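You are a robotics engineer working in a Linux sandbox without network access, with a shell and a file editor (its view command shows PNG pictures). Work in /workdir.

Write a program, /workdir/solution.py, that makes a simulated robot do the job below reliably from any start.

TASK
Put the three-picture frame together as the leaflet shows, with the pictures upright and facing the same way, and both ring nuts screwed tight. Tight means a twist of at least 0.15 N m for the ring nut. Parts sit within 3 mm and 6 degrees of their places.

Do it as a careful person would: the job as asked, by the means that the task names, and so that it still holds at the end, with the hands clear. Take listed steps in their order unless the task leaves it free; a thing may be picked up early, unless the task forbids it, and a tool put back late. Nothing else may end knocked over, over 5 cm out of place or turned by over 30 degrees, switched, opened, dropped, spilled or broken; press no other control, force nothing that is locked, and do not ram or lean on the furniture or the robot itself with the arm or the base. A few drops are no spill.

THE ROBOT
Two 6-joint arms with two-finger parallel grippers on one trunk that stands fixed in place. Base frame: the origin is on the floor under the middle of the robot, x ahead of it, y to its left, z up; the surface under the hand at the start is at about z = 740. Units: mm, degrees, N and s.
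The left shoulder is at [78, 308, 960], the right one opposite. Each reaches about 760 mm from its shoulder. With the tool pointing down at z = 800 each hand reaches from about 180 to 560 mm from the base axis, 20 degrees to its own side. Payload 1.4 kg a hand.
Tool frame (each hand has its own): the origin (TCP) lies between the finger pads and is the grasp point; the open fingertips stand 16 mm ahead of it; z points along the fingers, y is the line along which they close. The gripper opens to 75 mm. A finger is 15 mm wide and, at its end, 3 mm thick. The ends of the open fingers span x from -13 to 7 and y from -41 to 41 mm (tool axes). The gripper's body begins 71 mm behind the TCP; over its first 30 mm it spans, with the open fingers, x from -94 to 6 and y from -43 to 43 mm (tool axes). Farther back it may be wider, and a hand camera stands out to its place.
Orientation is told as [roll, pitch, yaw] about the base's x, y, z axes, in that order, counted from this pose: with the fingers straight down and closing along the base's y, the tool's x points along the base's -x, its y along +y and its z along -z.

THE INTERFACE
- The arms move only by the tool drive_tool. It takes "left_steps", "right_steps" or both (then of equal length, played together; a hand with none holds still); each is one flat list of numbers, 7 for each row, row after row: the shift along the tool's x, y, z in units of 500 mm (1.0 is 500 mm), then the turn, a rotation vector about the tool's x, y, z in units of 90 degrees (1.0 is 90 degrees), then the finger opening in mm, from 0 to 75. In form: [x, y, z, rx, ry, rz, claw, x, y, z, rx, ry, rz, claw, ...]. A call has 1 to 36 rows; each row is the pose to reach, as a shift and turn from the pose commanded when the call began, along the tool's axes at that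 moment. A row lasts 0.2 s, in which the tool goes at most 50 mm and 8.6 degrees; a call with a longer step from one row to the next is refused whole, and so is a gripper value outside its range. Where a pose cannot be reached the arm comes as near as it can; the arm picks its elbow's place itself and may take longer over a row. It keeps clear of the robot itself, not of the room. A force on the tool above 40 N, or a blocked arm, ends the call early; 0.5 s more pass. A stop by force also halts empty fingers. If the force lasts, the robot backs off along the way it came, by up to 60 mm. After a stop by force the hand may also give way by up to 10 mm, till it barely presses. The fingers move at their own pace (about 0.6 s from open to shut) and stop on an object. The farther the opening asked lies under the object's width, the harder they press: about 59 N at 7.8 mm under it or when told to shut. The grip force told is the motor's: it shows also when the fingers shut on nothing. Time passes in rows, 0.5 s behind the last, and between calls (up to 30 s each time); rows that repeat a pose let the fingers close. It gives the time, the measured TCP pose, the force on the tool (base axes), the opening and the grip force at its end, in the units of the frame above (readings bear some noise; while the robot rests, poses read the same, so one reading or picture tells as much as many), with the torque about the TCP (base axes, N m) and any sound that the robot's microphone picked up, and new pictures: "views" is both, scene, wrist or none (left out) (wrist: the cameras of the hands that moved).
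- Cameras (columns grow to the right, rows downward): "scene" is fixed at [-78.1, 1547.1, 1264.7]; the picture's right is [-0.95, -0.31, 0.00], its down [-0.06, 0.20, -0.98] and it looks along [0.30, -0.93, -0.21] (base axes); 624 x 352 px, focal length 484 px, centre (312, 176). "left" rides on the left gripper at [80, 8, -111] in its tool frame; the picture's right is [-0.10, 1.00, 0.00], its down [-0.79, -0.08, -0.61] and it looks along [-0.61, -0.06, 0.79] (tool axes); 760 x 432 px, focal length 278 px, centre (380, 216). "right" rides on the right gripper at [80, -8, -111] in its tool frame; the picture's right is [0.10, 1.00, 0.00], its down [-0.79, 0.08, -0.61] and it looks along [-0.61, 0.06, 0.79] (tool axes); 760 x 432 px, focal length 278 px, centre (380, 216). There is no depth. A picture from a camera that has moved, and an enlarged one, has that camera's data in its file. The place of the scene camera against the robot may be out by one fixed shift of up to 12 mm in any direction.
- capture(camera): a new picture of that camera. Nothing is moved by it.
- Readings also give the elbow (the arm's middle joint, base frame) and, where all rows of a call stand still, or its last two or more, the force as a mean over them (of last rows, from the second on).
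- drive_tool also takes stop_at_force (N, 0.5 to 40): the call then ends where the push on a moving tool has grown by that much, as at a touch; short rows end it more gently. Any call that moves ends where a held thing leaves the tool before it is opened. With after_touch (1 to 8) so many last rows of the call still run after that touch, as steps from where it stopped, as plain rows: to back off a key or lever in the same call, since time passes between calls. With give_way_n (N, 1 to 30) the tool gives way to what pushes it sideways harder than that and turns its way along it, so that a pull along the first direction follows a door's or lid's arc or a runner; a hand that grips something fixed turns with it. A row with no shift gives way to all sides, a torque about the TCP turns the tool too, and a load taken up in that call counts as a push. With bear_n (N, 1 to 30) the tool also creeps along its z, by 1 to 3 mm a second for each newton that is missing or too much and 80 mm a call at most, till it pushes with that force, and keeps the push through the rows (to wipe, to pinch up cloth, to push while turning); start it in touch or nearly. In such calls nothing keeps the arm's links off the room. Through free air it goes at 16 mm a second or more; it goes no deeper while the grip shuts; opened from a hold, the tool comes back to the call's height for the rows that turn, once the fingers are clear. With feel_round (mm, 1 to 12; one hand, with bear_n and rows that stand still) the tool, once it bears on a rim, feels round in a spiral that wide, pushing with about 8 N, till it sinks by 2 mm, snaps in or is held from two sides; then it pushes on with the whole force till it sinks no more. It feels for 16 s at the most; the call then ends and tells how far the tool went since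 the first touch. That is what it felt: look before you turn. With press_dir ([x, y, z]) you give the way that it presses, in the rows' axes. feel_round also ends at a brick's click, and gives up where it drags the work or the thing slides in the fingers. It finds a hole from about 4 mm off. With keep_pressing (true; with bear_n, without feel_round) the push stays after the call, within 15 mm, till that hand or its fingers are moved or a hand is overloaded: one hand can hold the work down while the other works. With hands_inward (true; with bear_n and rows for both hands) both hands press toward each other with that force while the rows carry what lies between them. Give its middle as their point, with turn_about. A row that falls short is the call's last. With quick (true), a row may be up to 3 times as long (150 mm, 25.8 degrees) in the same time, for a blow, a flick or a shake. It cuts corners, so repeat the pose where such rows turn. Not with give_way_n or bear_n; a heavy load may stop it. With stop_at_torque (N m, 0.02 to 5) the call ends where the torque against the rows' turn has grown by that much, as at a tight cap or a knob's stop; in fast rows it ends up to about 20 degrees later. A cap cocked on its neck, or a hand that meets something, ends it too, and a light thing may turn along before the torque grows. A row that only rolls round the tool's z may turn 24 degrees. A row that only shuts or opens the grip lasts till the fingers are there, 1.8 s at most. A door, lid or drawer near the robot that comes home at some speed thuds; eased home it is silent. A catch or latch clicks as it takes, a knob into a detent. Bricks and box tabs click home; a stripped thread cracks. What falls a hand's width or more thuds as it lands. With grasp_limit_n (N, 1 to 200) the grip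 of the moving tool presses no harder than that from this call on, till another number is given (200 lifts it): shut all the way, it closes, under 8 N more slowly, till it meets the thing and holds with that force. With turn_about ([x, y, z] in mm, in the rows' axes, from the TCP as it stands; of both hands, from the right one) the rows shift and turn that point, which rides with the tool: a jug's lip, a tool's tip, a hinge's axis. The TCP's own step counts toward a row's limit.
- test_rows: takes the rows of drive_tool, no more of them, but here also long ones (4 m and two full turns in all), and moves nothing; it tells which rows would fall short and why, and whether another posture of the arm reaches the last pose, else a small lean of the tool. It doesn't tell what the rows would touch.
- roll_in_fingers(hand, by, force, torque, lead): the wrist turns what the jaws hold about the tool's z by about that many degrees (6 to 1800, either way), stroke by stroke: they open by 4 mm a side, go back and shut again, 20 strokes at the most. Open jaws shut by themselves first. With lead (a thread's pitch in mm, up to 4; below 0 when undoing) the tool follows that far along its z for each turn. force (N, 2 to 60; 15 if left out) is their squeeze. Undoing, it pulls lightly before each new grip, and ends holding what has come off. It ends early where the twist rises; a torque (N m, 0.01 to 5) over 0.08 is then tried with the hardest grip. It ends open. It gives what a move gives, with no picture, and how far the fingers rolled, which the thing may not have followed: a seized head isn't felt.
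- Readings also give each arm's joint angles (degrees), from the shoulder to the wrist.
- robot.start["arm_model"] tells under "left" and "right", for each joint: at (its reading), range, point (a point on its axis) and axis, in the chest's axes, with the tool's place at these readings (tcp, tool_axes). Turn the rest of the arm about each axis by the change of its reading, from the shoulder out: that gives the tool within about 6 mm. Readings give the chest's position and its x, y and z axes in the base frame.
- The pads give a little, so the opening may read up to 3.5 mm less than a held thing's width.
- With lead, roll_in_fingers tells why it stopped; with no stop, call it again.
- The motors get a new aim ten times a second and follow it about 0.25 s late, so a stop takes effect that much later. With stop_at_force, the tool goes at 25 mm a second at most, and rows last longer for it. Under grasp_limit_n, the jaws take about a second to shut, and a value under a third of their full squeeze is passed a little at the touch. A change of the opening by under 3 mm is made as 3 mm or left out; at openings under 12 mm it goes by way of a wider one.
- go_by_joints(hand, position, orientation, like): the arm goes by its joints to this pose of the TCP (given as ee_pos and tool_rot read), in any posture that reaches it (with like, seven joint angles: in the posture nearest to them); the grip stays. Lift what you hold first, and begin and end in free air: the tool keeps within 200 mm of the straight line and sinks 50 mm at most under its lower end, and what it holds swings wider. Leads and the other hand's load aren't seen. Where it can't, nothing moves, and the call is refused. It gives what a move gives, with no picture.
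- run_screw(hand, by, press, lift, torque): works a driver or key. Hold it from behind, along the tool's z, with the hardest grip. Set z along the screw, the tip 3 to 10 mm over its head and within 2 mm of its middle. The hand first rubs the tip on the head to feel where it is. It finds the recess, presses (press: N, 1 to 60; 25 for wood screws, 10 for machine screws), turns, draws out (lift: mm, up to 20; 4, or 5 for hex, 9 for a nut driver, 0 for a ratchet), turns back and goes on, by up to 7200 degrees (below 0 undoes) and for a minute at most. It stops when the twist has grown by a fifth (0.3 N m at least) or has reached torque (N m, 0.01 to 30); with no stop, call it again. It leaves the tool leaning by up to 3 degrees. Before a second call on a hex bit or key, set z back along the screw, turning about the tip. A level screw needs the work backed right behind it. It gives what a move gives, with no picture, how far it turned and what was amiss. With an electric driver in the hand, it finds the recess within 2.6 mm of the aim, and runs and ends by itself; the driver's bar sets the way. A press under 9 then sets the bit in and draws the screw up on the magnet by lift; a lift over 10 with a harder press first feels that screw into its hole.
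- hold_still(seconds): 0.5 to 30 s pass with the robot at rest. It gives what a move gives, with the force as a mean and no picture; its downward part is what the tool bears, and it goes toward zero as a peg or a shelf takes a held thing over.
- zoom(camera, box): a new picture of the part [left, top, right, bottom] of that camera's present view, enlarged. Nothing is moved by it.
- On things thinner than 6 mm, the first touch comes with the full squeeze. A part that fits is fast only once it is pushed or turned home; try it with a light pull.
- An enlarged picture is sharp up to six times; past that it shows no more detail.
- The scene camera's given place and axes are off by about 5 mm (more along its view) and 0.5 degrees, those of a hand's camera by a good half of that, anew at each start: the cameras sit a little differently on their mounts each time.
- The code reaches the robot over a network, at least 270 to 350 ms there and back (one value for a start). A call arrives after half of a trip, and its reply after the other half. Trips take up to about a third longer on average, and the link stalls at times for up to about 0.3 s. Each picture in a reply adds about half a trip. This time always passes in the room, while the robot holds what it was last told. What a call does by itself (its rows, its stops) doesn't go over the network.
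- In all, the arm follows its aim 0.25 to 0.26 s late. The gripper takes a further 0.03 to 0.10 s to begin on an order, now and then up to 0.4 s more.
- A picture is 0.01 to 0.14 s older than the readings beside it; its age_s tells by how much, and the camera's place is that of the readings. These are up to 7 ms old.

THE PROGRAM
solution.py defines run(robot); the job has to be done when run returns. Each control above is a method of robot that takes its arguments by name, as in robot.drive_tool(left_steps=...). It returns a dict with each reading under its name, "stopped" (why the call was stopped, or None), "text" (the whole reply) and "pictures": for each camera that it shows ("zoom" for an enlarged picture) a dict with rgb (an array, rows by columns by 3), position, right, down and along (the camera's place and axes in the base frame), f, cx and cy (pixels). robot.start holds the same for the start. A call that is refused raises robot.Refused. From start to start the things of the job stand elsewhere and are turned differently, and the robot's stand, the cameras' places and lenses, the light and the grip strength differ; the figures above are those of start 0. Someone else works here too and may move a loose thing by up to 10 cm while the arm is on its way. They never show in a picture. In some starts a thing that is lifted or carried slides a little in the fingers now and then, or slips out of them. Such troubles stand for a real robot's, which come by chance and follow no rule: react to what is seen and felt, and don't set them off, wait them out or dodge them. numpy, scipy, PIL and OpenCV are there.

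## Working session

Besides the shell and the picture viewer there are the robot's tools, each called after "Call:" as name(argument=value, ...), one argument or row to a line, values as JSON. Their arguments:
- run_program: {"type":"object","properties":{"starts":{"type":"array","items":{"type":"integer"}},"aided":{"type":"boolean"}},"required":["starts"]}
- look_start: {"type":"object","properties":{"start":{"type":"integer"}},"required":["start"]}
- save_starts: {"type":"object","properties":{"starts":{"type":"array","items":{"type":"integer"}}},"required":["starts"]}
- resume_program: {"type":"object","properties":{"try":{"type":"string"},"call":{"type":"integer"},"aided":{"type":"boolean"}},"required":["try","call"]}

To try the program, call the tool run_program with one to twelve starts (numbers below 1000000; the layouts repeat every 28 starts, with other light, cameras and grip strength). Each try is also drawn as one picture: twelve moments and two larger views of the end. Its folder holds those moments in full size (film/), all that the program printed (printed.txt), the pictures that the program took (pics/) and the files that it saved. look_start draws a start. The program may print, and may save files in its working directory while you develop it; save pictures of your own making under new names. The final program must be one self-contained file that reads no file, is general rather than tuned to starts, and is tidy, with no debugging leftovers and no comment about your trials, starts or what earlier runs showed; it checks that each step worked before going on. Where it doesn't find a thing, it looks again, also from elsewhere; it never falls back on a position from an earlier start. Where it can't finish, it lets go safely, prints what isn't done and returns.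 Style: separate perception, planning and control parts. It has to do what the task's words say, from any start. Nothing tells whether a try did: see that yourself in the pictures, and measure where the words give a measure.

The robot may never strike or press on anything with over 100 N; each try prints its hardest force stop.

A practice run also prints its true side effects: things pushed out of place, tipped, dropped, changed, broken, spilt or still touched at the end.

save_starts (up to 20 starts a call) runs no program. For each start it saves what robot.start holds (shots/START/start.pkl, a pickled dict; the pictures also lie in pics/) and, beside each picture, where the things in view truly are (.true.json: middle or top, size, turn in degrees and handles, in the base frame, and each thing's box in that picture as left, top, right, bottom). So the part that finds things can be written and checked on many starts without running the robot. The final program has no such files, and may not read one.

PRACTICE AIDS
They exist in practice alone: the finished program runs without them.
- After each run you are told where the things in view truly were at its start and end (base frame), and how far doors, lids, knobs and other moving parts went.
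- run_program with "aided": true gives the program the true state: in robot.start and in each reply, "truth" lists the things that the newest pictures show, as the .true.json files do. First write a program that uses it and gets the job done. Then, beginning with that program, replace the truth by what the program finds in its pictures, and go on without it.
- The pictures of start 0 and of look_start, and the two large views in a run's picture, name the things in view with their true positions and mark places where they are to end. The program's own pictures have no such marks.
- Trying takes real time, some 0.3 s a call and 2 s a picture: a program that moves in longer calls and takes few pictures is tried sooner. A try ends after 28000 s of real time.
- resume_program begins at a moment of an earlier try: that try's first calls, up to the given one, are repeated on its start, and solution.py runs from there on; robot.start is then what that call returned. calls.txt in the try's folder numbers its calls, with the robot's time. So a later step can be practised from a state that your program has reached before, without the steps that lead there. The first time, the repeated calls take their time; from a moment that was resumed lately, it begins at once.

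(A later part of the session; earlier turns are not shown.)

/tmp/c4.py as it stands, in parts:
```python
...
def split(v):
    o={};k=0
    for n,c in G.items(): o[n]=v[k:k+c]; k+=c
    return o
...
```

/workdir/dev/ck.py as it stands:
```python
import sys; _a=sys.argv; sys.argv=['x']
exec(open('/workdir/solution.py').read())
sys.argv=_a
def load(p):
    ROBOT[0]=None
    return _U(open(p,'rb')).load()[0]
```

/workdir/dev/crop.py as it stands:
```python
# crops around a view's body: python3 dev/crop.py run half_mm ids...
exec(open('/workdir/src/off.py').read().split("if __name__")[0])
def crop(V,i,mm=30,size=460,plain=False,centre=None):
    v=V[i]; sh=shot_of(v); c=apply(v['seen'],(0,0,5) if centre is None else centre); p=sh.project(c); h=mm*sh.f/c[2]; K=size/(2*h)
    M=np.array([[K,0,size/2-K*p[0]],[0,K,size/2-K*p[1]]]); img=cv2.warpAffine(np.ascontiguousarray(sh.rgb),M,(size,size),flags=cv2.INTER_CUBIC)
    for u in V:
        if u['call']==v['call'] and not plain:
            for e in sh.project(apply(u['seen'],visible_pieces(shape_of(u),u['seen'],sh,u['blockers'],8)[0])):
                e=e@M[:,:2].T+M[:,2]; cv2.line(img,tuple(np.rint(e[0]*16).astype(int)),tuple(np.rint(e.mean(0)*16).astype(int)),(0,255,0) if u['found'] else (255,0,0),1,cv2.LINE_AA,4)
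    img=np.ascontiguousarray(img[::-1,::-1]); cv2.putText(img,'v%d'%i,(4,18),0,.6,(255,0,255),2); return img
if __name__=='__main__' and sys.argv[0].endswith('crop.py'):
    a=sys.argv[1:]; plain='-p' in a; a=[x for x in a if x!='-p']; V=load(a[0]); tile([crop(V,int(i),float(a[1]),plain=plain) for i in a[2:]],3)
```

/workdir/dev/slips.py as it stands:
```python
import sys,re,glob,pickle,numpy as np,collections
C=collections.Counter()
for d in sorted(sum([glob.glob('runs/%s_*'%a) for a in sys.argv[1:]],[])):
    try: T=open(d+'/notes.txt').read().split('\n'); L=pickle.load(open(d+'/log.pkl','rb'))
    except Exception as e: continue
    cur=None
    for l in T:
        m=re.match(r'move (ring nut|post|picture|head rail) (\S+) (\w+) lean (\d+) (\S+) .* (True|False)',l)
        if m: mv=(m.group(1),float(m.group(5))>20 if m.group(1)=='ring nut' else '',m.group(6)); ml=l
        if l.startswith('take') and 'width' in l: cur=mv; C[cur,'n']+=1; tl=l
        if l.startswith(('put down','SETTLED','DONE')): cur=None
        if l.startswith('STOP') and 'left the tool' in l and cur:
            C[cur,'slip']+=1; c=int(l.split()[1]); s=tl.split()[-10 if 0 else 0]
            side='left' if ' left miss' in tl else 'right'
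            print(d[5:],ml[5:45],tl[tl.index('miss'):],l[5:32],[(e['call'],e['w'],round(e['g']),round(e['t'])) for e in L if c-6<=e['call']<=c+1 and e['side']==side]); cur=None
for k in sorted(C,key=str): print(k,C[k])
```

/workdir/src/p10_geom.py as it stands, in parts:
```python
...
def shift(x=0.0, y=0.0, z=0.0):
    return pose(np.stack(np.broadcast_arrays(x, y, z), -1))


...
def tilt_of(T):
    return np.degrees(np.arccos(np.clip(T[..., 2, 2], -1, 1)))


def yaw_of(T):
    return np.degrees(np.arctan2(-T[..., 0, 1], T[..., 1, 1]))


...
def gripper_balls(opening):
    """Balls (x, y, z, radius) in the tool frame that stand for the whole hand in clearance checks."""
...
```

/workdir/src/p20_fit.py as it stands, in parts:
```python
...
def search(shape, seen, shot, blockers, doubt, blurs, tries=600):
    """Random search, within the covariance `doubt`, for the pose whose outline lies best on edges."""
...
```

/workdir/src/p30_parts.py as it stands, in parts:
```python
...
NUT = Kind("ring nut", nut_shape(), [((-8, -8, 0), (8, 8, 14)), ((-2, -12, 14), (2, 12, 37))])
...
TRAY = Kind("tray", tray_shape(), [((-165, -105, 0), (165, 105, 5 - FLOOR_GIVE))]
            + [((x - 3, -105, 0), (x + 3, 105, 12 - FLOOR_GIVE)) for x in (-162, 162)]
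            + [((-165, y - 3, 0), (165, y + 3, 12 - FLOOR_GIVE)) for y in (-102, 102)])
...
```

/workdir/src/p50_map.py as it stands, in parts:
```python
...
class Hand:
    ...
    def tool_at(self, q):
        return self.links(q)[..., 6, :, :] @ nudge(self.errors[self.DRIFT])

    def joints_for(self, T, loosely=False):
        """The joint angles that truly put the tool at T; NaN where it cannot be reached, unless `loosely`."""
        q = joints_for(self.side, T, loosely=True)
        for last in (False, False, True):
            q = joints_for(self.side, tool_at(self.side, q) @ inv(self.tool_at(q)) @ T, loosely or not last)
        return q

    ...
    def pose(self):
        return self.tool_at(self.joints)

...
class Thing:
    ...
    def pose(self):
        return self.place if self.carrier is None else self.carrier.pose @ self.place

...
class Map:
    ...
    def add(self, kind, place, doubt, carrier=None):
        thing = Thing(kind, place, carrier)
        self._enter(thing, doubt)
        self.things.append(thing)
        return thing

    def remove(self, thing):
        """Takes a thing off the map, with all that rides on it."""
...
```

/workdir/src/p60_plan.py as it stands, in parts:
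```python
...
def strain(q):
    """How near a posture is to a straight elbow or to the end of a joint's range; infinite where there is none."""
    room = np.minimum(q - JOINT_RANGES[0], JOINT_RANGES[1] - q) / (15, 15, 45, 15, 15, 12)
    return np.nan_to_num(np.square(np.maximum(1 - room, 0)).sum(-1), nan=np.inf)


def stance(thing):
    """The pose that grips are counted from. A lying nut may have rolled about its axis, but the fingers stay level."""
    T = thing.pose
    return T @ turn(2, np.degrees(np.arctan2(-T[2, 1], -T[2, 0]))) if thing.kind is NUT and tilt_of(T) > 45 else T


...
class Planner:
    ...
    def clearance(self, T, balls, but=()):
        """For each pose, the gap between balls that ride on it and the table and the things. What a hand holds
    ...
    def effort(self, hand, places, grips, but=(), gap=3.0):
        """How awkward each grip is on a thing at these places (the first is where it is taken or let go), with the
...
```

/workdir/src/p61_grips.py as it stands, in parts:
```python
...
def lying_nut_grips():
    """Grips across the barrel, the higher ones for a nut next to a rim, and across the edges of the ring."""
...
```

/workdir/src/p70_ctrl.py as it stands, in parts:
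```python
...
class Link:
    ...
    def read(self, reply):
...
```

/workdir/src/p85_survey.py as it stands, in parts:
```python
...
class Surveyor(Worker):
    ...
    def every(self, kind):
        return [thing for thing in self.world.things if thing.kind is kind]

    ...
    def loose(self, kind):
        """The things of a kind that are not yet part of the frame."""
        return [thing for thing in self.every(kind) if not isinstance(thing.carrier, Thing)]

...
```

```bash
cd /workdir && python3 dev/slips.py 046 047 048 050 052 054 055 057 | cut -c1-330 | tail -50
```

```text
046_start85 ring nut 1.69 left lean 90 16.00 [375.33 miss [-0.08 2.78 -2.60 -0.49 -0.08 0.01] width 11.10 623 stopped in row 1 (left  [(617, 26.0, 0, 1204), (619, 26.0, 0, 1207), (621, 26.0, 0, 1209), (622, 11.1, 55, 1210)]
047_start89 ring nut 0.32 right lean 73 24.00 [465.4 miss [-0.82 0.26 -0.04 0.04 0.14 0.23] width 22.90 565 stopped in row 7 (right [(559, 41.0, 0, 1127), (561, 41.0, 0, 1129), (562, 22.9, 50, 1131), (563, 22.9, 51, 1133)]
048_start93 head rail 0.20 right lean 15 34.00 [417. miss [1.26 0.02 -0.97 -0.15 0.11 -0.43] width 33.60 363 stopped in row 4 (right [(357, 56.0, 0, 650), (359, 56.0, 0, 652), (361, 56.0, 0, 654), (362, 33.6, 51, 656)]
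048_start93 head rail 0.48 right lean 10 34.00 [417. miss [1.60 1.17 -0.21 -0.08 0.42 0.10] width 33.60 397 stopped in row 5 (right [(391, 56.0, 0, 716), (393, 56.0, 0, 718), (394, 33.6, 51, 720), (395, 33.6, 50, 722)]
050_start122 ring nut 0.30 left lean 73 24.00 [471.96 miss [-0.79 -0.64 0.52 0.24 -0.02 -0.24] width 22.80 495 stopped in row 8 (left  [(489, 42.2, 0, 868), (491, 42.2, 0, 870), (492, 22.8, 59, 872), (493, 22.8, 59, 873)]
050_start123 ring nut 1.03 left lean 90 16.00 [387.99 miss [-0.88 1.25 -0.29 -0.05 -0.44 -0.00] width 14.30 743 stopped in row 4 (left  [(737, 25.8, 0, 1315), (739, 25.8, 0, 1317), (741, 25.8, 0, 1320), (742, 14.3, 53, 1321)]
054_start140 ring nut 1.26 left lean 75 16.00 [464.79 miss [1.48 0.34 0.51 0.28 -0.02 0.06] width 14.50 446 stopped in row 5 (left  [(440, 26.0, 0, 824), (442, 26.0, 0, 827), (443, 14.5, 59, 828), (444, 14.5, 59, 830)]
054_start144 ring nut 0.37 right lean 73 24.00 [512.0 miss [-0.16 -0.91 -0.68 0.32 -0.12 -0.08] width 22.80 527 stopped in row 22 (righ [(521, 42.4, 0, 870), (523, 42.4, 0, 872), (524, 22.8, 60, 873), (525, 22.8, 60, 875)]
054_start145 ring nut 0.29 left lean 73 24.00 [467.85 miss [-0.63 -0.29 0.64 -0.24 0.31 0.36] width 22.30 767 stopped in row 18 (left [(762, 42.3, 0, 1155), (763, 22.3, 51, 1157), (764, 22.3, 51, 1158), (766, 22.0, 51, 1167)]
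054_start145 ring nut 0.35 left lean 73 24.00 [469.65 miss [-0.93 1.49 0.08 -0.24 0.12 0.00] width 22.90 834 stopped in row 4 (left  [(828, 42.6, 0, 1288), (830, 42.6, 0, 1290), (832, 42.6, 0, 1292), (833, 22.9, 51, 1294)]
054_start151 ring nut 0.27 right lean 73 24.00 [504.9 miss [-1.02 0.06 -0.53 -0.15 0.55 -0.36] width 22.20 656 stopped in row 29 (righ [(650, 42.1, 0, 1166), (652, 42.1, 0, 1168), (653, 22.2, 53, 1170), (654, 22.2, 53, 1171)]
055_start156 ring nut 0.29 right lean 73 24.00 [465.5 miss [-0.85 -0.32 0.01 0.20 -0.29 -0.04] width 22.20 608 stopped in row 3 (right [(602, 22.2, 55, 1206), (604, 21.8, 54, 1214)]
057_start173 ring nut 0.30 left lean 73 24.00 [462.49 miss [-1.72 -0.58 -1.22 -0.13 0.02 -0.01] width 22.80 450 stopped in row 8 (left  [(444, 42.4, 0, 744), (446, 42.4, 0, 746), (447, 22.8, 51, 747), (448, 22.8, 51, 749)]
057_start178 ring nut 0.28 left lean 73 24.00 [470.97 miss [-1.04 -1.25 0.42 0.25 -0.13 -0.29] width 22.00 427 stopped in row 9 (left  [(421, 22.0, 59, 745), (424, 22.0, 58, 750), (425, 22.0, 59, 753), (426, 22.0, 60, 755)]
057_start178 ring nut 0.30 left lean 73 24.00 [471.77 miss [-0.21 -0.43 0.77 -0.08 0.11 -0.11] width 22.40 587 stopped in row 5 (left  [(581, 42.3, 0, 1078), (583, 42.3, 0, 1080), (584, 22.4, 59, 1082), (585, 22.4, 59, 1084)]
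057_start181 ring nut 0.30 left lean 73 24.00 [468.24 miss [0.36 -0.65 0.91 0.52 -0.35 -0.13] width 22.30 502 stopped in row 4 (left  [(496, 41.8, 0, 806), (498, 41.8, 0, 808), (500, 41.8, 0, 811), (501, 22.3, 60, 812)]
057_start181 ring nut 0.31 right lean 73 24.00 [465.9 miss [-0.90 -0.54 -0.13 -0.15 0.17 -0.09] width 22.30 728 stopped in row 4 (right [(725, 4.0, 60, 1329), (726, 4.0, 60, 1332), (727, 4.0, 60, 1335)]
057_start182 ring nut 0.26 left lean 73 24.00 [459.80 miss [-0.39 -0.68 0.37 0.40 -0.27 0.13] width 22.40 451 stopped in row 9 (left  [(445, 42.0, 0, 722), (447, 42.0, 0, 724), (448, 22.4, 50, 726), (449, 22.4, 50, 727)]
057_start182 ring nut 0.28 left lean 73 24.00 [463.63 miss [-1.64 0.84 -0.47 -0.29 -0.25 -0.24] width 22.40 511 stopped in row 8 (left  [(508, 22.4, 50, 857)]
057_start182 ring nut 1.12 right lean 104 16.00 [360. miss [-1.32 -2.84 -0.89 0.45 0.18 -0.25] width 15.40 558 stopped in row 4 (right [(552, 25.6, 0, 947), (554, 25.6, 0, 949), (556, 25.6, 0, 951), (557, 15.4, 50, 952)]
057_start182 ring nut 0.32 right lean 73 24.00 [468.8 miss [-1.94 0.10 -0.72 -0.32 -0.11 -0.20] width 22.80 619 stopped in row 4 (right [(613, 42.2, 0, 1058), (615, 42.2, 0, 1061), (617, 42.2, 0, 1063), (618, 22.8, 50, 1064)]
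057_start182 ring nut 0.58 left lean 73 24.00 [467.63 miss [-2.31 -0.30 -0.27 0.39 -0.11 -0.24] width 22.40 807 stopped in row 21 (left [(801, 42.2, 0, 1504), (803, 42.2, 0, 1506), (804, 22.4, 50, 1508), (805, 22.4, 50, 1510)]
057_start184 head rail 0.12 right lean 20 34.00 [458. miss [0.29 0.47 -0.34 -0.32 -0.21 0.46] width 33.60 396 stopped in row 4 (right [(390, 56.0, 0, 708), (392, 56.0, 0, 710), (394, 56.0, 0, 713), (395, 33.6, 54, 714)]
057_start184 head rail 0.54 right lean 10 34.00 [458. miss [-0.14 -0.77 0.15 0.16 -0.04 -0.46] width 33.60 442 stopped in row 1 (right [(436, 56.0, 0, 822), (438, 56.0, 0, 825), (439, 33.6, 54, 826), (440, 34.2, 0, 828)]
057_start184 ring nut 0.29 right lean 73 24.00 [459.8 miss [-2.10 0.13 -1.08 -0.09 -0.43 0.08] width 22.30 727 stopped in row 31 (righ [(721, 40.9, 0, 1502), (723, 40.9, 0, 1504), (724, 22.3, 54, 1506), (725, 22.3, 54, 1507)]
(('head rail', '', 'False'), 'n') 4
(('head rail', '', 'True'), 'n') 90
(('head rail', '', 'True'), 'slip') 4
(('picture', '', 'True'), 'n') 234
(('post', '', 'False'), 'n') 211
(('post', '', 'True'), 'n') 312
(('ring nut', False, 'False'), 'n') 227
(('ring nut', False, 'False'), 'slip') 4
(('ring nut', False, 'True'), 'n') 9
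(('ring nut', True, 'False'), 'n') 9
(('ring nut', True, 'True'), 'n') 158
(('ring nut', True, 'True'), 'slip') 17
```

```bash
cd /workdir && timeout 500 python3 dev/slides.py 057_start173 057_start178 057_start181 057_start182 057_start184 | cut -c1-200
```

```text
== runs/057_start173
   ring nut c517-523 move [0.  0.  0.1] rot [-0.5 -3.4 -0.5] gravity [1.  0.  0.3]
   ring nut c644-647 move [0.1 0.2 0.5] rot [ -0.2 -22.1  -0.5] gravity [0.2 0.  1. ]
   ring nut c661-667 move [-0.1  0.   0.3] rot [ 0.  -3.1 -0. ] gravity [ 0.9 -0.1  0.3]
== runs/057_start178
   post c138-144 move [-0.6 -0.   1.5] rot [-0.1  0.1  0.5] gravity [ 0.4 -0.1  0.9]
   ring nut c539-541 move [-0.1 -0.2  0.4] rot [-1.2  1.2  2.7] gravity [0.4 0.  0.9]
   ring nut c763-769 move [ 0. -0.  0.] rot [ 1.3 -3.2  0.7] gravity [1.  0.  0.3]
== runs/057_start181
   post c107-109 move [-1.6 -0.5  3.7] rot [0.2 1.7 0.7] gravity [0.2 0.  1. ]
   post c198-200 move [-1.4 -0.2  1.5] rot [-0.   1.1  0.2] gravity [0.2 0.  1. ]
   head rail c420-422 move [0.6 0.2 2.1] rot [0.2 1.  0.1] gravity [ 0.5 -0.   0.9]
   ring nut c488-490 move [-0.1  0.1  0.5] rot [ 4.6  1.7 -0.8] gravity [ 0.  -0.3  1. ]
   ring nut c538-544 move [ 1.9 -0.1  1.6] rot [ 0.9  2.2 -0.6] gravity [0.9 0.  0.3]
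   ring nut c544-546 move [ 1.2 -1.9 -2.3] rot [-19.7  -2.   -6.1] gravity [0.9 0.  0.3]
   ring nut c546-552 move [ 1.3  0.3 -3.1] rot [ 0.5 -6.5 -0.4] gravity [0.9 0.  0.4]
   ring nut c686-692 move [0.2 0.  0.1] rot [-0.3 -3.7 -0. ] gravity [1.  0.  0.3]
== runs/057_start182
   post c111-113 move [-0.2 -0.1  2.6] rot [-0.  -0.1  0.4] gravity [0.2 0.  1. ]
   post c127-133 move [ 0.5 -0.1  1.7] rot [ 0.3  1.8 -0.6] gravity [0.5 0.1 0.9]
   ring nut c433-437 move [ 0.  -0.7  1.9] rot [ 6.  -3.3  1.3] gravity [ 0. -0.  1.]
   ring nut c665-671 move [-0.1 -0.  -0. ] rot [ 1.3 -2.9  0.5] gravity [1.  0.1 0.3]
== runs/057_start184
   head rail c487-489 move [-0.  -0.6 -2.2] rot [-0.1  1.8 -0.5] gravity [ 0.2 -0.   1. ]
   ring nut c587-593 move [-0.4  0.1  0.6] rot [-2.6 -1.5 -0.7] gravity [0.9 0.1 0.3]
   ring nut c610-612 move [-1.2 -0.   1.4] rot [-0.9 -4.4 -0.6] gravity [0.9 0.1 0.3]
   ring nut c709-711 move [-0.6  1.9  0.5] rot [-0.3 -1.  -6.8] gravity [ 0.8 -0.3  0.6]
```

```bash
cd /workdir && cat > dev/flings.py <<'E'
import sys,re,glob,pickle,numpy as np
exec(open('dev/ck.py').read())
np.set_printoptions(precision=0,suppress=True)
for d in sorted(sum([glob.glob('runs/%s_*'%a) for a in sys.argv[1:]],[])):
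    try: T=open(d+'/notes.txt').read().split('\n'); L=pickle.load(open(d+'/log.pkl','rb'))
    except Exception as e: continue
    cur=None
    for i,l in enumerate(T):
        m=re.match(r'move (ring nut) (\S+) (\w+) lean (\d+) (\S+) .* (True|False)',l)
        if m: mv=m
        if l.startswith('take ring nut') and 'width' in l: cur=mv
        if l.startswith(('put down','SETTLED','DONE')): cur=None
        if l.startswith('STOP') and 'left the tool' in l and cur:
            c=int(l.split()[1]); side=cur.group(3)
            S=[e for e in L if e['side']==side]
            before=[e for e in S if e['call']<c][-1]; 
            grip=[e for e in S if e['call']<c and e['g']<5][-1]
            after=[e for e in S if e['call']>c][0]
            nx=[x for x in T[i:i+400] if x.startswith('D v') and 'ring nut' in x and 'LOST' not in x and re.search(r'true [0-9]$|true 1[0-9]$',x)]
            print(d[5:],cur.group(5),'c+%d'%(c-grip['call']),'took',tool_at(side,grip['q'])[:3,3],'stop',tool_at(side,after['q'])[:3,3],'->',[re.search(r'at \S+ tilt \d+',x).group(0) for x in nx[:3]]); cur=None
E
python3 dev/flings.py 046 047 048 050 052 054 055 057 | cut -c1-220
```

```text
046_start85 16.00 c+2 took [609. 201. 766.] stop [620. 197. 783.] -> ['at 634,205 tilt 31', 'at 631,208 tilt 32']
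047_start89 24.00 c+4 took [330.  -8. 756.] stop [357.  19. 812.] -> ['at 361,-5 tilt 0', 'at 358,-2 tilt 1']
050_start122 24.00 c+4 took [341.   4. 755.] stop [370. -29. 821.] -> ['at 391,-11 tilt 11', 'at 565,214 tilt 1', 'at 403,-11 tilt 11']
050_start123 16.00 c+2 took [526. 277. 773.] stop [526. 280. 797.] -> []
054_start140 16.00 c+4 took [541.  76. 769.] stop [528. 117. 822.] -> ['at 529,76 tilt 5', 'at 592,166 tilt 1', 'at 586,160 tilt 12']
054_start144 24.00 c+4 took [ 385. -105.  757.] stop [ 478. -206.  941.] -> ['at 418,-158 tilt 11', 'at 595,124 tilt 1', 'at 433,-164 tilt 12']
054_start145 24.00 c+5 took [338.  25. 760.] stop [ 456. -169.  921.] -> ['at 592,289 tilt 16', 'at 589,289 tilt 19', 'at 658,-188 tilt 23']
054_start145 24.00 c+2 took [461. 311. 763.] stop [459. 312. 785.] -> ['at 658,-188 tilt 23', 'at 667,-185 tilt 23']
054_start151 24.00 c+4 took [387. -85. 758.] stop [ 507.  111. 1004.] -> ['at 598,124 tilt 11']
055_start156 24.00 c+8 took [ 369. -234.  754.] stop [446.  15. 928.] -> []
057_start173 24.00 c+4 took [339.  21. 761.] stop [369. -28. 821.] -> ['at 577,295 tilt 17', 'at 382,1 tilt 11', 'at 385,1 tilt 12']
057_start178 24.00 c+14 took [342.   7. 755.] stop [ 462. -117.  907.] -> ['at 562,214 tilt 0', 'at 547,-83 tilt 11', 'at 559,-71 tilt 11']
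057_start178 24.00 c+4 took [342.  74. 753.] stop [363.  44. 807.] -> ['at 364,58 tilt 0', 'at 562,214 tilt 0', 'at 358,61 tilt 1']
057_start181 24.00 c+2 took [334. -38. 757.] stop [335. -37. 779.] -> ['at 529,166 tilt 2', 'at 340,-23 tilt 31', 'at 355,-26 tilt 31']
057_start181 24.00 c+45 took [346. -58. 760.] stop [457.  46. 903.] -> ['at 487,63 tilt 8', 'at 477,60 tilt 1']
057_start182 24.00 c+4 took [334. -13. 763.] stop [367. -47. 840.] -> ['at 625,202 tilt 1', 'at 397,-5 tilt 30', 'at 394,-11 tilt 31']
057_start182 24.00 c+11 took [464. 399. 759.] stop [ 460. -120.  930.] -> ['at 631,199 tilt 1', 'at 409,-161 tilt 11', 'at 412,-164 tilt 13']
057_start182 16.00 c+2 took [ 411. -165.  759.] stop [ 407. -164.  782.] -> ['at 628,199 tilt 1', 'at 406,-167 tilt 12', 'at 412,-173 tilt 12']
057_start182 24.00 c+2 took [342. -28. 757.] stop [343. -29. 778.] -> ['at 634,202 tilt 1', 'at 352,-44 tilt 2', 'at 352,-41 tilt 2']
057_start182 24.00 c+4 took [342. -28. 762.] stop [397.  81. 903.] -> ['at 391,61 tilt 11', 'at 391,58 tilt 10']
057_start184 24.00 c+4 took [ 371. -234.  755.] stop [ 442.   18. 1032.] -> ['at 619,268 tilt 27', 'at 619,265 tilt 30', 'at 613,262 tilt 31']
```

```bash
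cd /workdir && cat nt; cat dev/ck.py; W=170 ./nt 057_start184 | awk '/STOP 727/{f=1} f' | grep -v '^D v.*\(post\|picture\|tray\|leaflet\|head rail\)' | grep -v 'LOST' | head -75
```

```text
#!/bin/bash
for d in "$@"; do echo "== $d"; grep -v '^  v.*\] sd' runs/$d/notes.txt | cut -c1-${W:-130}; done
import sys; _a=sys.argv; sys.argv=['x']
exec(open('/workdir/solution.py').read())
sys.argv=_a
def load(p):
    ROBOT[0]=None
    return _U(open(p,'rb')).load()[0]
STOP 727 stopped in row 31 (right hand): the held thing left the tool; the commanded pose is now the measured one
KEY 727 heard thud
TROUBLE c728 the right arm was stopped: stopped in row 31 (right hand): the held thing left the tool; the commanded pose is now the measured one 
ORIENT left False 0 0.81/52 0.77/32 0.98/3 0.00/0 0.97/4 0.61/8 tilt 0.0
ORIENT left False -5 0.78/44 0.80/30 0.98/4 0.00/0 0.97/4 0.62/8 tilt 0.1
ORIENT left False 5 0.81/52 0.86/27 0.97/4 0.00/0 0.97/4 0.62/8 tilt 0.5
ORIENT left False -10 0.79/44 0.77/32 0.98/4 0.00/0 0.97/4 0.61/8 tilt 0.4
ORIENT left False 10 0.79/53 0.86/27 0.97/4 0.00/0 0.97/4 0.62/8 tilt 0.4
ORIENT left False 0 0.81/52 0.77/32 0.98/3 0.00/0 0.97/4 0.61/8 tilt 0.0
D v731 l ring nut score 0.81  sup [0.75 0.75 0.52] 35 at 619,268 tilt 27 dz 3 true 1
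D v741 l ring nut score 0.76  sup [0.81 0.71 0.48] 32 at 619,265 tilt 30 dz 11 true 4
ORIENT right False 0 0.76/54 0.85/37 0.98/3 0.65/6 0.97/5 0.79/4 tilt 0.1
ORIENT right False -5 0.78/47 0.92/34 0.97/4 0.65/6 0.97/5 0.78/4 tilt 0.4
ORIENT right False 5 0.79/55 0.95/33 0.98/4 0.65/6 0.97/5 0.80/4 tilt 0.5
ORIENT right False -10 0.63/44 0.83/34 0.00/0 0.00/0 0.00/0 0.00/0 tilt 2.1
ORIENT right False 10 0.79/56 0.96/32 0.97/4 0.65/6 0.97/5 0.58/5 tilt 0.4
ORIENT right False 0 0.76/54 0.85/37 0.98/3 0.65/6 0.97/5 0.79/4 tilt 0.1
D v791 l ring nut score 0.79  sup [0.69 0.61 0.54] 38 at 613,262 tilt 31 dz 9 true 10
   drag 0 left inf 0.19 0.00 16.09
   drag 0 right inf 0.19 0.00 16.09
   drag 30 left inf 0.24 0.00 16.09
   drag 30 right inf 0.24 0.00 16.09
   drag 60 left 1.72 0.27 0.00 29.12
   drag 60 right inf 0.27 0.00 16.09
   drag 90 left 0.72 0.55 0.00 25.09
   drag 90 right inf 0.55 0.00 16.09
   drag 120 left 0.70 0.26 0.00 25.09
   drag 120 right inf 0.26 0.00 16.09
   drag 150 left inf 0.31 0.20 16.09
   drag 150 right inf 0.31 0.20 16.09
   drag 180 left inf 0.30 0.55 16.09
   drag 180 right inf 0.30 0.55 16.09
   drag 210 left 1.46 0.26 0.40 29.12
   drag 210 right inf 0.26 0.40 16.09
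   drag 240 left inf 0.52 0.15 16.09
   drag 240 right inf 0.52 0.15 16.09
   drag 270 left 0.69 0.46 0.00 35.35
   drag 270 right inf 0.46 0.00 16.09
   drag 300 left 1.63 0.24 0.00 35.35
   drag 300 right inf 0.24 0.00 16.09
   drag 330 left inf 0.24 0.00 16.09
   drag 330 right inf 0.24 0.00 16.09
  hook 22 [10.42 -0.97 36.35]
  hook 16 [9.88 -0.48 27.76]
  hook -1.00 [9.32 -0.58 8.30]
  dragged [-27.50 47.63 0.00] [-23.05 46.99 -1.89]
D v799 l ring nut score 0.74  sup [0.80 0.68 0.65] 34 at 613,265 tilt 31 dz 10 true 8
   drag 0 left inf 0.18 0.00 16.02
   drag 0 right inf 0.18 0.00 16.02
   drag 30 left inf 0.24 0.00 16.02
   drag 30 right inf 0.24 0.00 16.02
   drag 60 left 1.71 0.25 0.00 24.89
   drag 60 right inf 0.25 0.00 16.02
   drag 90 left 0.71 0.55 0.00 24.89
   drag 90 right inf 0.55 0.00 16.02
   drag 120 left 0.68 0.22 0.00 24.89
   drag 120 right inf 0.22 0.00 16.02
   drag 150 left 1.02 0.29 0.00 42.04
   drag 150 right inf 0.29 0.00 16.02
   drag 180 left inf 0.27 0.55 16.02
   drag 180 right inf 0.27 0.55 16.02
   drag 210 left 1.42 0.25 0.25 28.69
   drag 210 right inf 0.25 0.25 16.02
   drag 240 left inf 0.49 0.00 16.02
   drag 240 right inf 0.49 0.00 16.02
   drag 270 left 0.67 0.45 0.00 34.80
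   drag 270 right inf 0.45 0.00 16.02
   drag 300 left 1.57 0.24 0.00 34.80
   drag 300 right inf 0.24 0.00 16.02
   drag 330 left inf 0.24 0.00 16.02
   drag 330 right inf 0.24 0.00 16.02
  hook 22 [8.38 -0.21 30.68]
  hook 16 [12.34 -0.43 28.96]
  hook -1.00 [9.73 -0.21 9.40]
  dragged [-27.50 47.63 0.00] [-20.80 48.59 -0.77]
```

```bash
cd /workdir && cat > /tmp/odd.py <<'E'
exec(open('/workdir/dev/ck.py').read())
j=load('/workdir/runs/057_start184/c696.pkl')
V=pickle.load(open('/workdir/runs/057_start184/views.pkl','rb'))
for n in j.loose(NUT): j.world.remove(n)
v=V[791]; T=v['camera']@v['seen']
print(T[:3,3], tilt_of(T), T[:3,2], T[:3,0], [ (t.pose[:3,3], yaw_of(t.pose)) for t in j.every(TRAY)])
nut=j.world.add(NUT,T,np.eye(6))
grips=lying_nut_grips()
for h in j.hands:
    c=j.planner.effort(h,stance(nut),grips,[nut])+[g.cost for g in grips]
    print(h.side,np.sort(c)[:6], np.isfinite(c).sum())
for i in (731,741,791,799):
    v=V[i]; T=v['camera']@v['seen']; print(i,T[:3,3], tilt_of(T), T[:3,2], T[:3,0])
E
python3 /tmp/odd.py; python3 dev/crop.py -p runs/057_start184 40 731 741 791 799
```

```text
[601.73 263.07 769.81] 135.2090382016401 [0.70 0.11 -0.71] [-0.68 -0.23 -0.70] [(array([426.65, 195.12, 740.03]), np.float64(-9.183628385500892)), (array([425.59, -477.18, 740.00]), np.float64(4.837058293913683))]
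left [2.84 inf inf inf inf inf] 1
right [inf inf inf inf inf inf] 0
731 [608.03 266.53 761.42] 124.58573489684198 [0.78 0.27 -0.57] [-0.62 0.15 -0.77]
741 [600.31 263.74 770.17] 128.00119021355678 [0.79 -0.02 -0.62] [-0.59 -0.34 -0.74]
791 [601.73 263.07 769.81] 135.2090382016401 [0.70 0.11 -0.71] [-0.68 -0.23 -0.70]
799 [598.63 264.85 770.94] 135.41594798558805 [0.69 0.12 -0.71] [-0.68 -0.23 -0.70]
```

View /workdir/view/a.png

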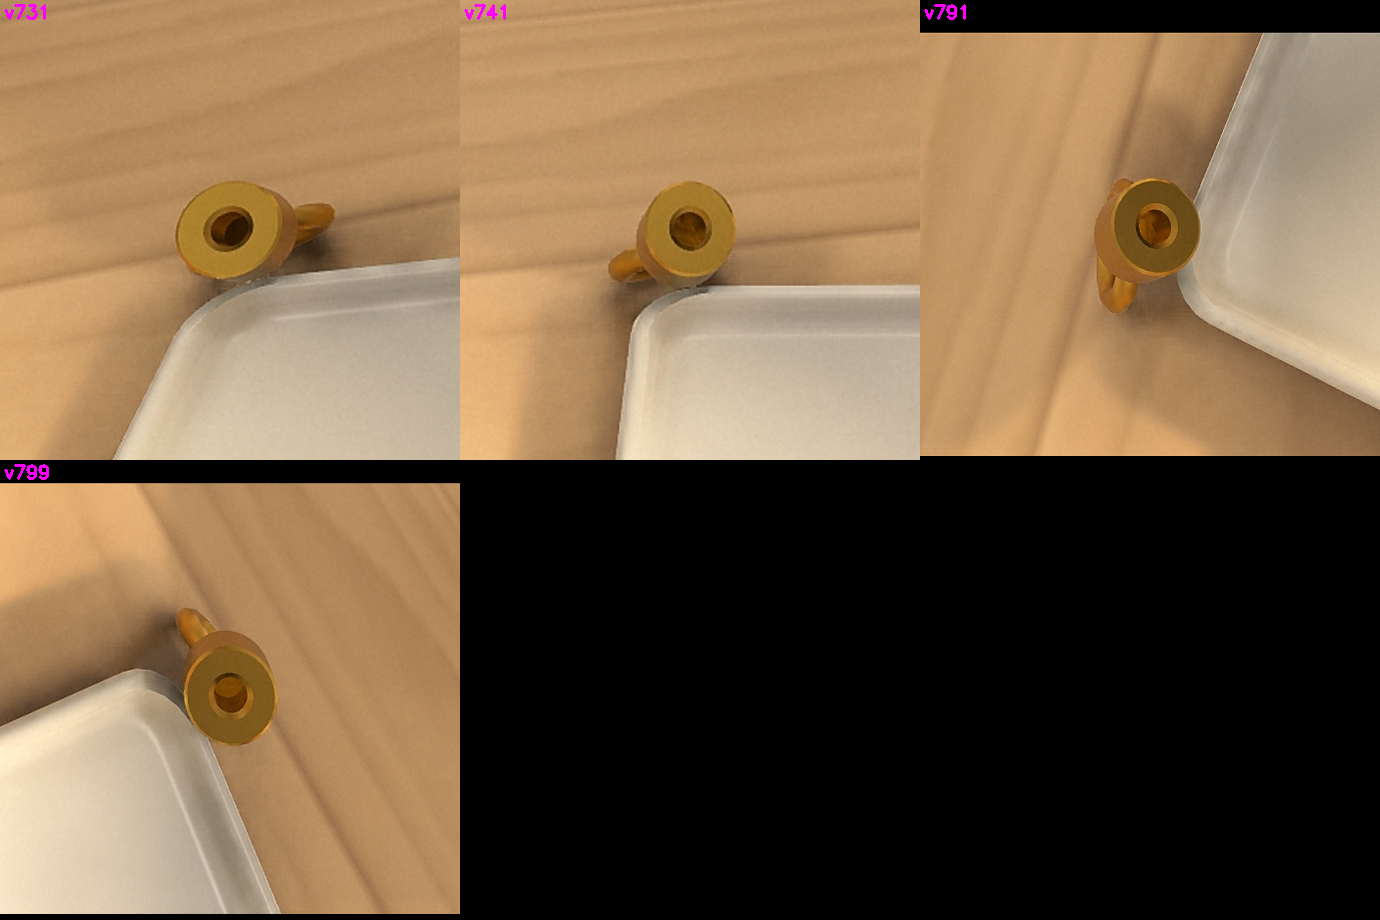

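```bash
cd /workdir && cat >> /tmp/odd.py <<'E'
h=j.left
for g in grips:
    tool=stance(nut)@g.tool
    if abs(tool[2,1])>0.05 or g.width!=16 or g.sink: continue
    q=h.joints_for(np.array([tool@shift(z=-45),tool,shift(z=25)@tool]))
    print('lean %.0f'%(180-tilt_of(tool)), tool[:3,2], tool[:3,3], strain(q), j.planner.clearance(tool[None],gripper_balls(26),[nut]), j.planner.clearance(tool[None],gripper_balls(22),[nut]))
E
python3 /tmp/odd.py | tail -12
```

```text
791 [601.73 263.07 769.81] 135.2090382016401 [0.70 0.11 -0.71] [-0.68 -0.23 -0.70]
799 [598.63 264.85 770.94] 135.41594798558805 [0.69 0.12 -0.71] [-0.68 -0.23 -0.70]
lean 42 [-0.66 -0.11 -0.74] [611.57 264.69 772.63] [inf inf inf] [6.57] [6.57]
lean 30 [-0.50 -0.08 -0.86] [609.82 264.40 772.38] [inf inf inf] [8.98] [8.24]
lean 15 [-0.26 -0.04 -0.96] [609.57 264.36 773.99] [inf inf inf] [11.47] [10.85]
lean 0 [-0.00 -0.00 -1.00] [607.80 264.07 775.15] [inf inf inf] [12.01] [12.01]
lean 12 [0.20 0.03 -0.98] [605.01 263.61 775.89] [inf inf inf] [11.66] [11.63]
lean 18 [-0.31 -0.05 -0.95] [609.17 264.30 774.05] [inf inf inf] [10.98] [10.32]
lean 30 [-0.50 -0.08 -0.86] [609.82 264.40 772.38] [inf inf inf] [8.98] [8.24]
lean 45 [-0.70 -0.12 -0.70] [611.32 264.65 772.96] [inf inf inf] [10.14] [9.68]
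lean 60 [-0.86 -0.14 -0.50] [613.19 264.96 771.96] [inf inf inf] [-1.29] [-1.29]
lean 72 [-0.94 -0.15 -0.31] [615.20 265.29 769.87] [inf inf inf] [-34.14] [-34.14]
```

```bash
cd /workdir && cat src/dev_tilt.py src/dev_resume.py src/dev_lost.py src/dev_nut.py blob.sh src/p99_run.py; sed -n 720,732p runs/057_start184/calls.txt | cut -c1-200; grep -n "def gripper_balls" -A22 src/p10_geom.py; grep -n "def gripper_boxes" -A14 src/p10_geom.py
```

```text
_steps = Assembly.steps
def steps_t(self):
    s = _steps(self); first = [True]; step = s[FIRST][1]
    def f():
        if first and first.pop():
            for a in self.arms.values(): a.jaws = a.hand.opening; a.synchronise()
            raise Trouble('test')
        step()
    s[FIRST] = (s[FIRST][0], f); return s
Assembly.steps = steps_t
def step_done(job, name):
    note('DONE c%d' % CALLS[0], 't%d' % LOG[-1]['t'], name); checkpoint(job, 'c%d' % CALLS[0]); NOTES.pop(); dump()
def run(robot):
    try:
        job = restore(robot, BLOB); job.link.read(robot.start); job.__dict__.setdefault('fallen', FALLEN)
        for name, step in job.steps()[FIRST:LAST]:
            if not job.attempt(step): print('not done', name); break
            step_done(job, name)
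        job.leave()
    except Exception: traceback.print_exc(); note('CRASH', traceback.format_exc()[-300:])
    finally: dump()
_carry = Worker.carry
DROPS = [shift(370, 90, 800) @ turn(1, -15) @ turn(0, 10), None, shift(380, 60, 800) @ turn(1, -15), None]
def carry_drop(self, thing, place):
    where = DROPS.pop(0) if DROPS and thing.kind is POST and place[2, 3] > 790 else None
    if where is not None:
        facing = turn(2, yaw_of(place))
        _carry(self, thing, where @ facing); arm = self.arms[thing.carrier]; arm.set_jaws(60, 6); arm.set_jaws(0)
        raise Trouble('test drop')
    _carry(self, thing, place)
Worker.carry = carry_drop
def AGAIN(attempt): return False
def run(robot):
  try:
    w = restore(robot, BLOB); W = w.world; w.link.read(robot.start)
    a, b = w.nuts
    w.arms[w.left].set_jaws(44); w.arms[w.left].glide(shift(z=45) @ w.left.pose, pace=10, learn=0)
    w.screw(b, ROD, True); checkpoint(w, 'b')
    w.screw(a, -ROD, True); w.screw(b, ROD, True); checkpoint(w, 'c'); w.screw(a, -ROD, 2)
    for h in w.hands: w.park(h)
  except Exception: traceback.print_exc(); checkpoint(w, 'fail')
  finally: dump()
#!/bin/bash
python3 -c "
import base64,zlib,sys
print('BLOB = %r' % base64.b64encode(zlib.compress(open('$1','rb').read(),9)).decode())" > src/dev_blob.py
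def run(robot):
    job = Assembly(robot)
    steps = job.steps()
    while steps and job.attempt(steps[0][1]):
        step_done(job, steps[0][0])
        steps.pop(0)
    job.leave()
    print("Not done: " + "; ".join(name for name, _ in steps) + "." if steps else "The frame is put together.")
720 1499.7 s zoom
721 1501.6 s drive_tool
722 1502.0 s zoom
723 1503.9 s drive_tool
724 1505.5 s drive_tool
725 1507.2 s drive_tool
726 1507.6 s zoom
727 1515.8 s drive_tool
728 1517.0 s go_by_joints
729 1518.5 s drive_tool
730 1520.3 s drive_tool
731 1525.2 s drive_tool
732 1528.9 s drive_tool
222:def gripper_balls(opening):
223-    """Balls (x, y, z, radius) in the tool frame that stand for the whole hand in clearance checks."""
224-    balls = []
225-    for z in (16, 12, 8, 4, 0, -5, -10, -16, -22, -28, -34, -39, -44, -50):
226-        far, thickness = finger_section(z)
227-        across = (far, 7) if z < 16 else (far, -2.5, 2.5, 7)
228-        balls += [(x, s * y, z, 0) for x in across for y in (opening / 2, opening / 2 + thickness) for s in (-1, 1)]
229-    balls += [(x, y, z, 8) for x in np.linspace(-88, 0, 7) for y in np.linspace(-37, 37, 6) for z in (-60, -90)]
230-    balls += [(x, 0, -122, r) for x, r in ((88, 22), (60, 16), (35, 16), (10, 16))]
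231-    balls += [(-44, 0, -120, 36), (-44, 0, -166, 48), (-44, 0, -215, 48)]
232-    return np.array(balls, float)
233-
234-
209:def gripper_boxes(opening):
210-    """Boxes in the tool frame that enclose the hand, apart from its camera."""
211-    half = max(43, opening / 2 + 25)
212-    boxes = [((-94, -half, -101), (7, half, -50)), ((-82, -38, -200), (-6, 38, -101))]
213-    levels = (16, 12, 8, 4, 0, -6, -12, -20, -28, -36, -50)
214-    for front, back in zip(levels, levels[1:]):
215-        far, thickness = finger_section(back)
216-        boxes += [((far, opening / 2, back), (7, opening / 2 + thickness, front)),
217-                  ((far, -opening / 2 - thickness, back), (7, -opening / 2, front))]
218-    return np.array(boxes, float)
219-
220-
221-@lru_cache(maxsize=32)
222-def gripper_balls(opening):
223-    """Balls (x, y, z, radius) in the tool frame that stand for the whole hand in clearance checks."""
```

```bash
cd /workdir && W=120 ./nt 057_start184 | awk '/STOP 727/{f=1} f' | grep -v 'ORIENT\|   drag' | grep 'TROUBLE\|dragged\|true [0-9]$\|true 1[0-9]$' | grep -v 'post\|tray\|leaflet\|picture\|head rail' | sed -n 4,34p
```

```text
D v791 l ring nut score 0.79  sup [0.69 0.61 0.54] 38 at 613,262 tilt 31 dz 9 true 10
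  dragged [-27.50 47.63 0.00] [-23.05 46.99 -1.89]
D v799 l ring nut score 0.74  sup [0.80 0.68 0.65] 34 at 613,265 tilt 31 dz 10 true 8
  dragged [-27.50 47.63 0.00] [-20.80 48.59 -0.77]
D v807 l ring nut score 0.83  sup [0.69 0.65 0.62] 35 at 613,268 tilt 30 dz 7 true 7
  dragged [-27.50 47.63 0.00] [-21.98 49.19 -0.79]
D v815 l ring nut score 0.79  sup [0.83 0.83 0.83] 40 at 607,268 tilt 31 dz 6 true 13
TROUBLE c825 the fingers do not get around the ring nut 
D v863 l ring nut score 0.82  sup [0.80 0.76 0.53] 34 at 610,274 tilt 28 dz -2 true 11
D v917 l ring nut score 0.77  sup [0.71 0.70 0.60] 38 at 607,271 tilt 31 dz 8 true 13
  dragged [-27.50 47.63 0.00] [-21.02 48.09 -1.26]
D v925 l ring nut score 0.77  sup [0.79 0.79 0.67] 34 at 607,274 tilt 31 dz 7 true 14
  dragged [-27.50 47.63 0.00] [-23.11 49.21 -2.81]
D v933 l ring nut score 0.80  sup [0.84 0.84 0.67] 40 at 604,277 tilt 31 dz 6 true 18
  dragged [-27.50 47.63 0.00] [-21.70 48.40 -0.08]
D v941 l ring nut score 0.75  sup [0.78 0.76 0.65] 33 at 604,277 tilt 31 dz 7 true 18
TROUBLE c916 the fingers do not get around the ring nut 
D v989 l ring nut score 0.79  sup [0.74 0.74 0.57] 33 at 607,280 tilt 25 dz 6 true 17
D v999 l ring nut score 0.79  sup [0.77 0.55 0.50] 32 at 610,277 tilt 24 dz 8 true 13
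D v1049 l ring nut score 0.76  sup [0.70 0.56 0.41] 38 at 604,277 tilt 31 dz 7 true 18
  dragged [-27.50 47.63 0.00] [-26.22 45.53 -7.41]
D v1057 l ring nut score 0.96 LOST sup [0.55 0.54 0.52] 40 at 604,289 tilt 18 dz -4 true 17
D v1062 l ring nut score 0.67  sup [0.63 0.62 0.57] 38 at 604,289 tilt 30 dz 7 true 17
D v1066 l ring nut score 0.94  sup [0.56 0.51 0.50] 43 at 607,280 tilt 5 dz 6 true 12
TROUBLE c969 the ring nut is not where it was 
D v1107 l ring nut score 0.68  sup [0.57 0.57 0.54] 38 at 607,286 tilt 19 dz 3 true 13
D v1112 l ring nut score 0.93  sup [0.59 0.59 0.48] 42 at 610,283 tilt 26 dz 3 true 9
D v1119 l ring nut score 0.99 LOST sup [0.49 0.49 0.40] 42 at 610,286 tilt 17 dz 5 true 11
D v1173 l ring nut score 0.93 LOST sup [0.54 0.47 0.46] 39 at 607,286 tilt 25 dz 2 true 13
D v1175 l ring nut score 0.91  sup [0.59 0.59 0.59] 46 at 613,280 tilt 17 dz 8 true 6
D v1180 l ring nut score 0.95  sup [0.63 0.56 0.50] 38 at 607,286 tilt 22 dz 7 true 13
```

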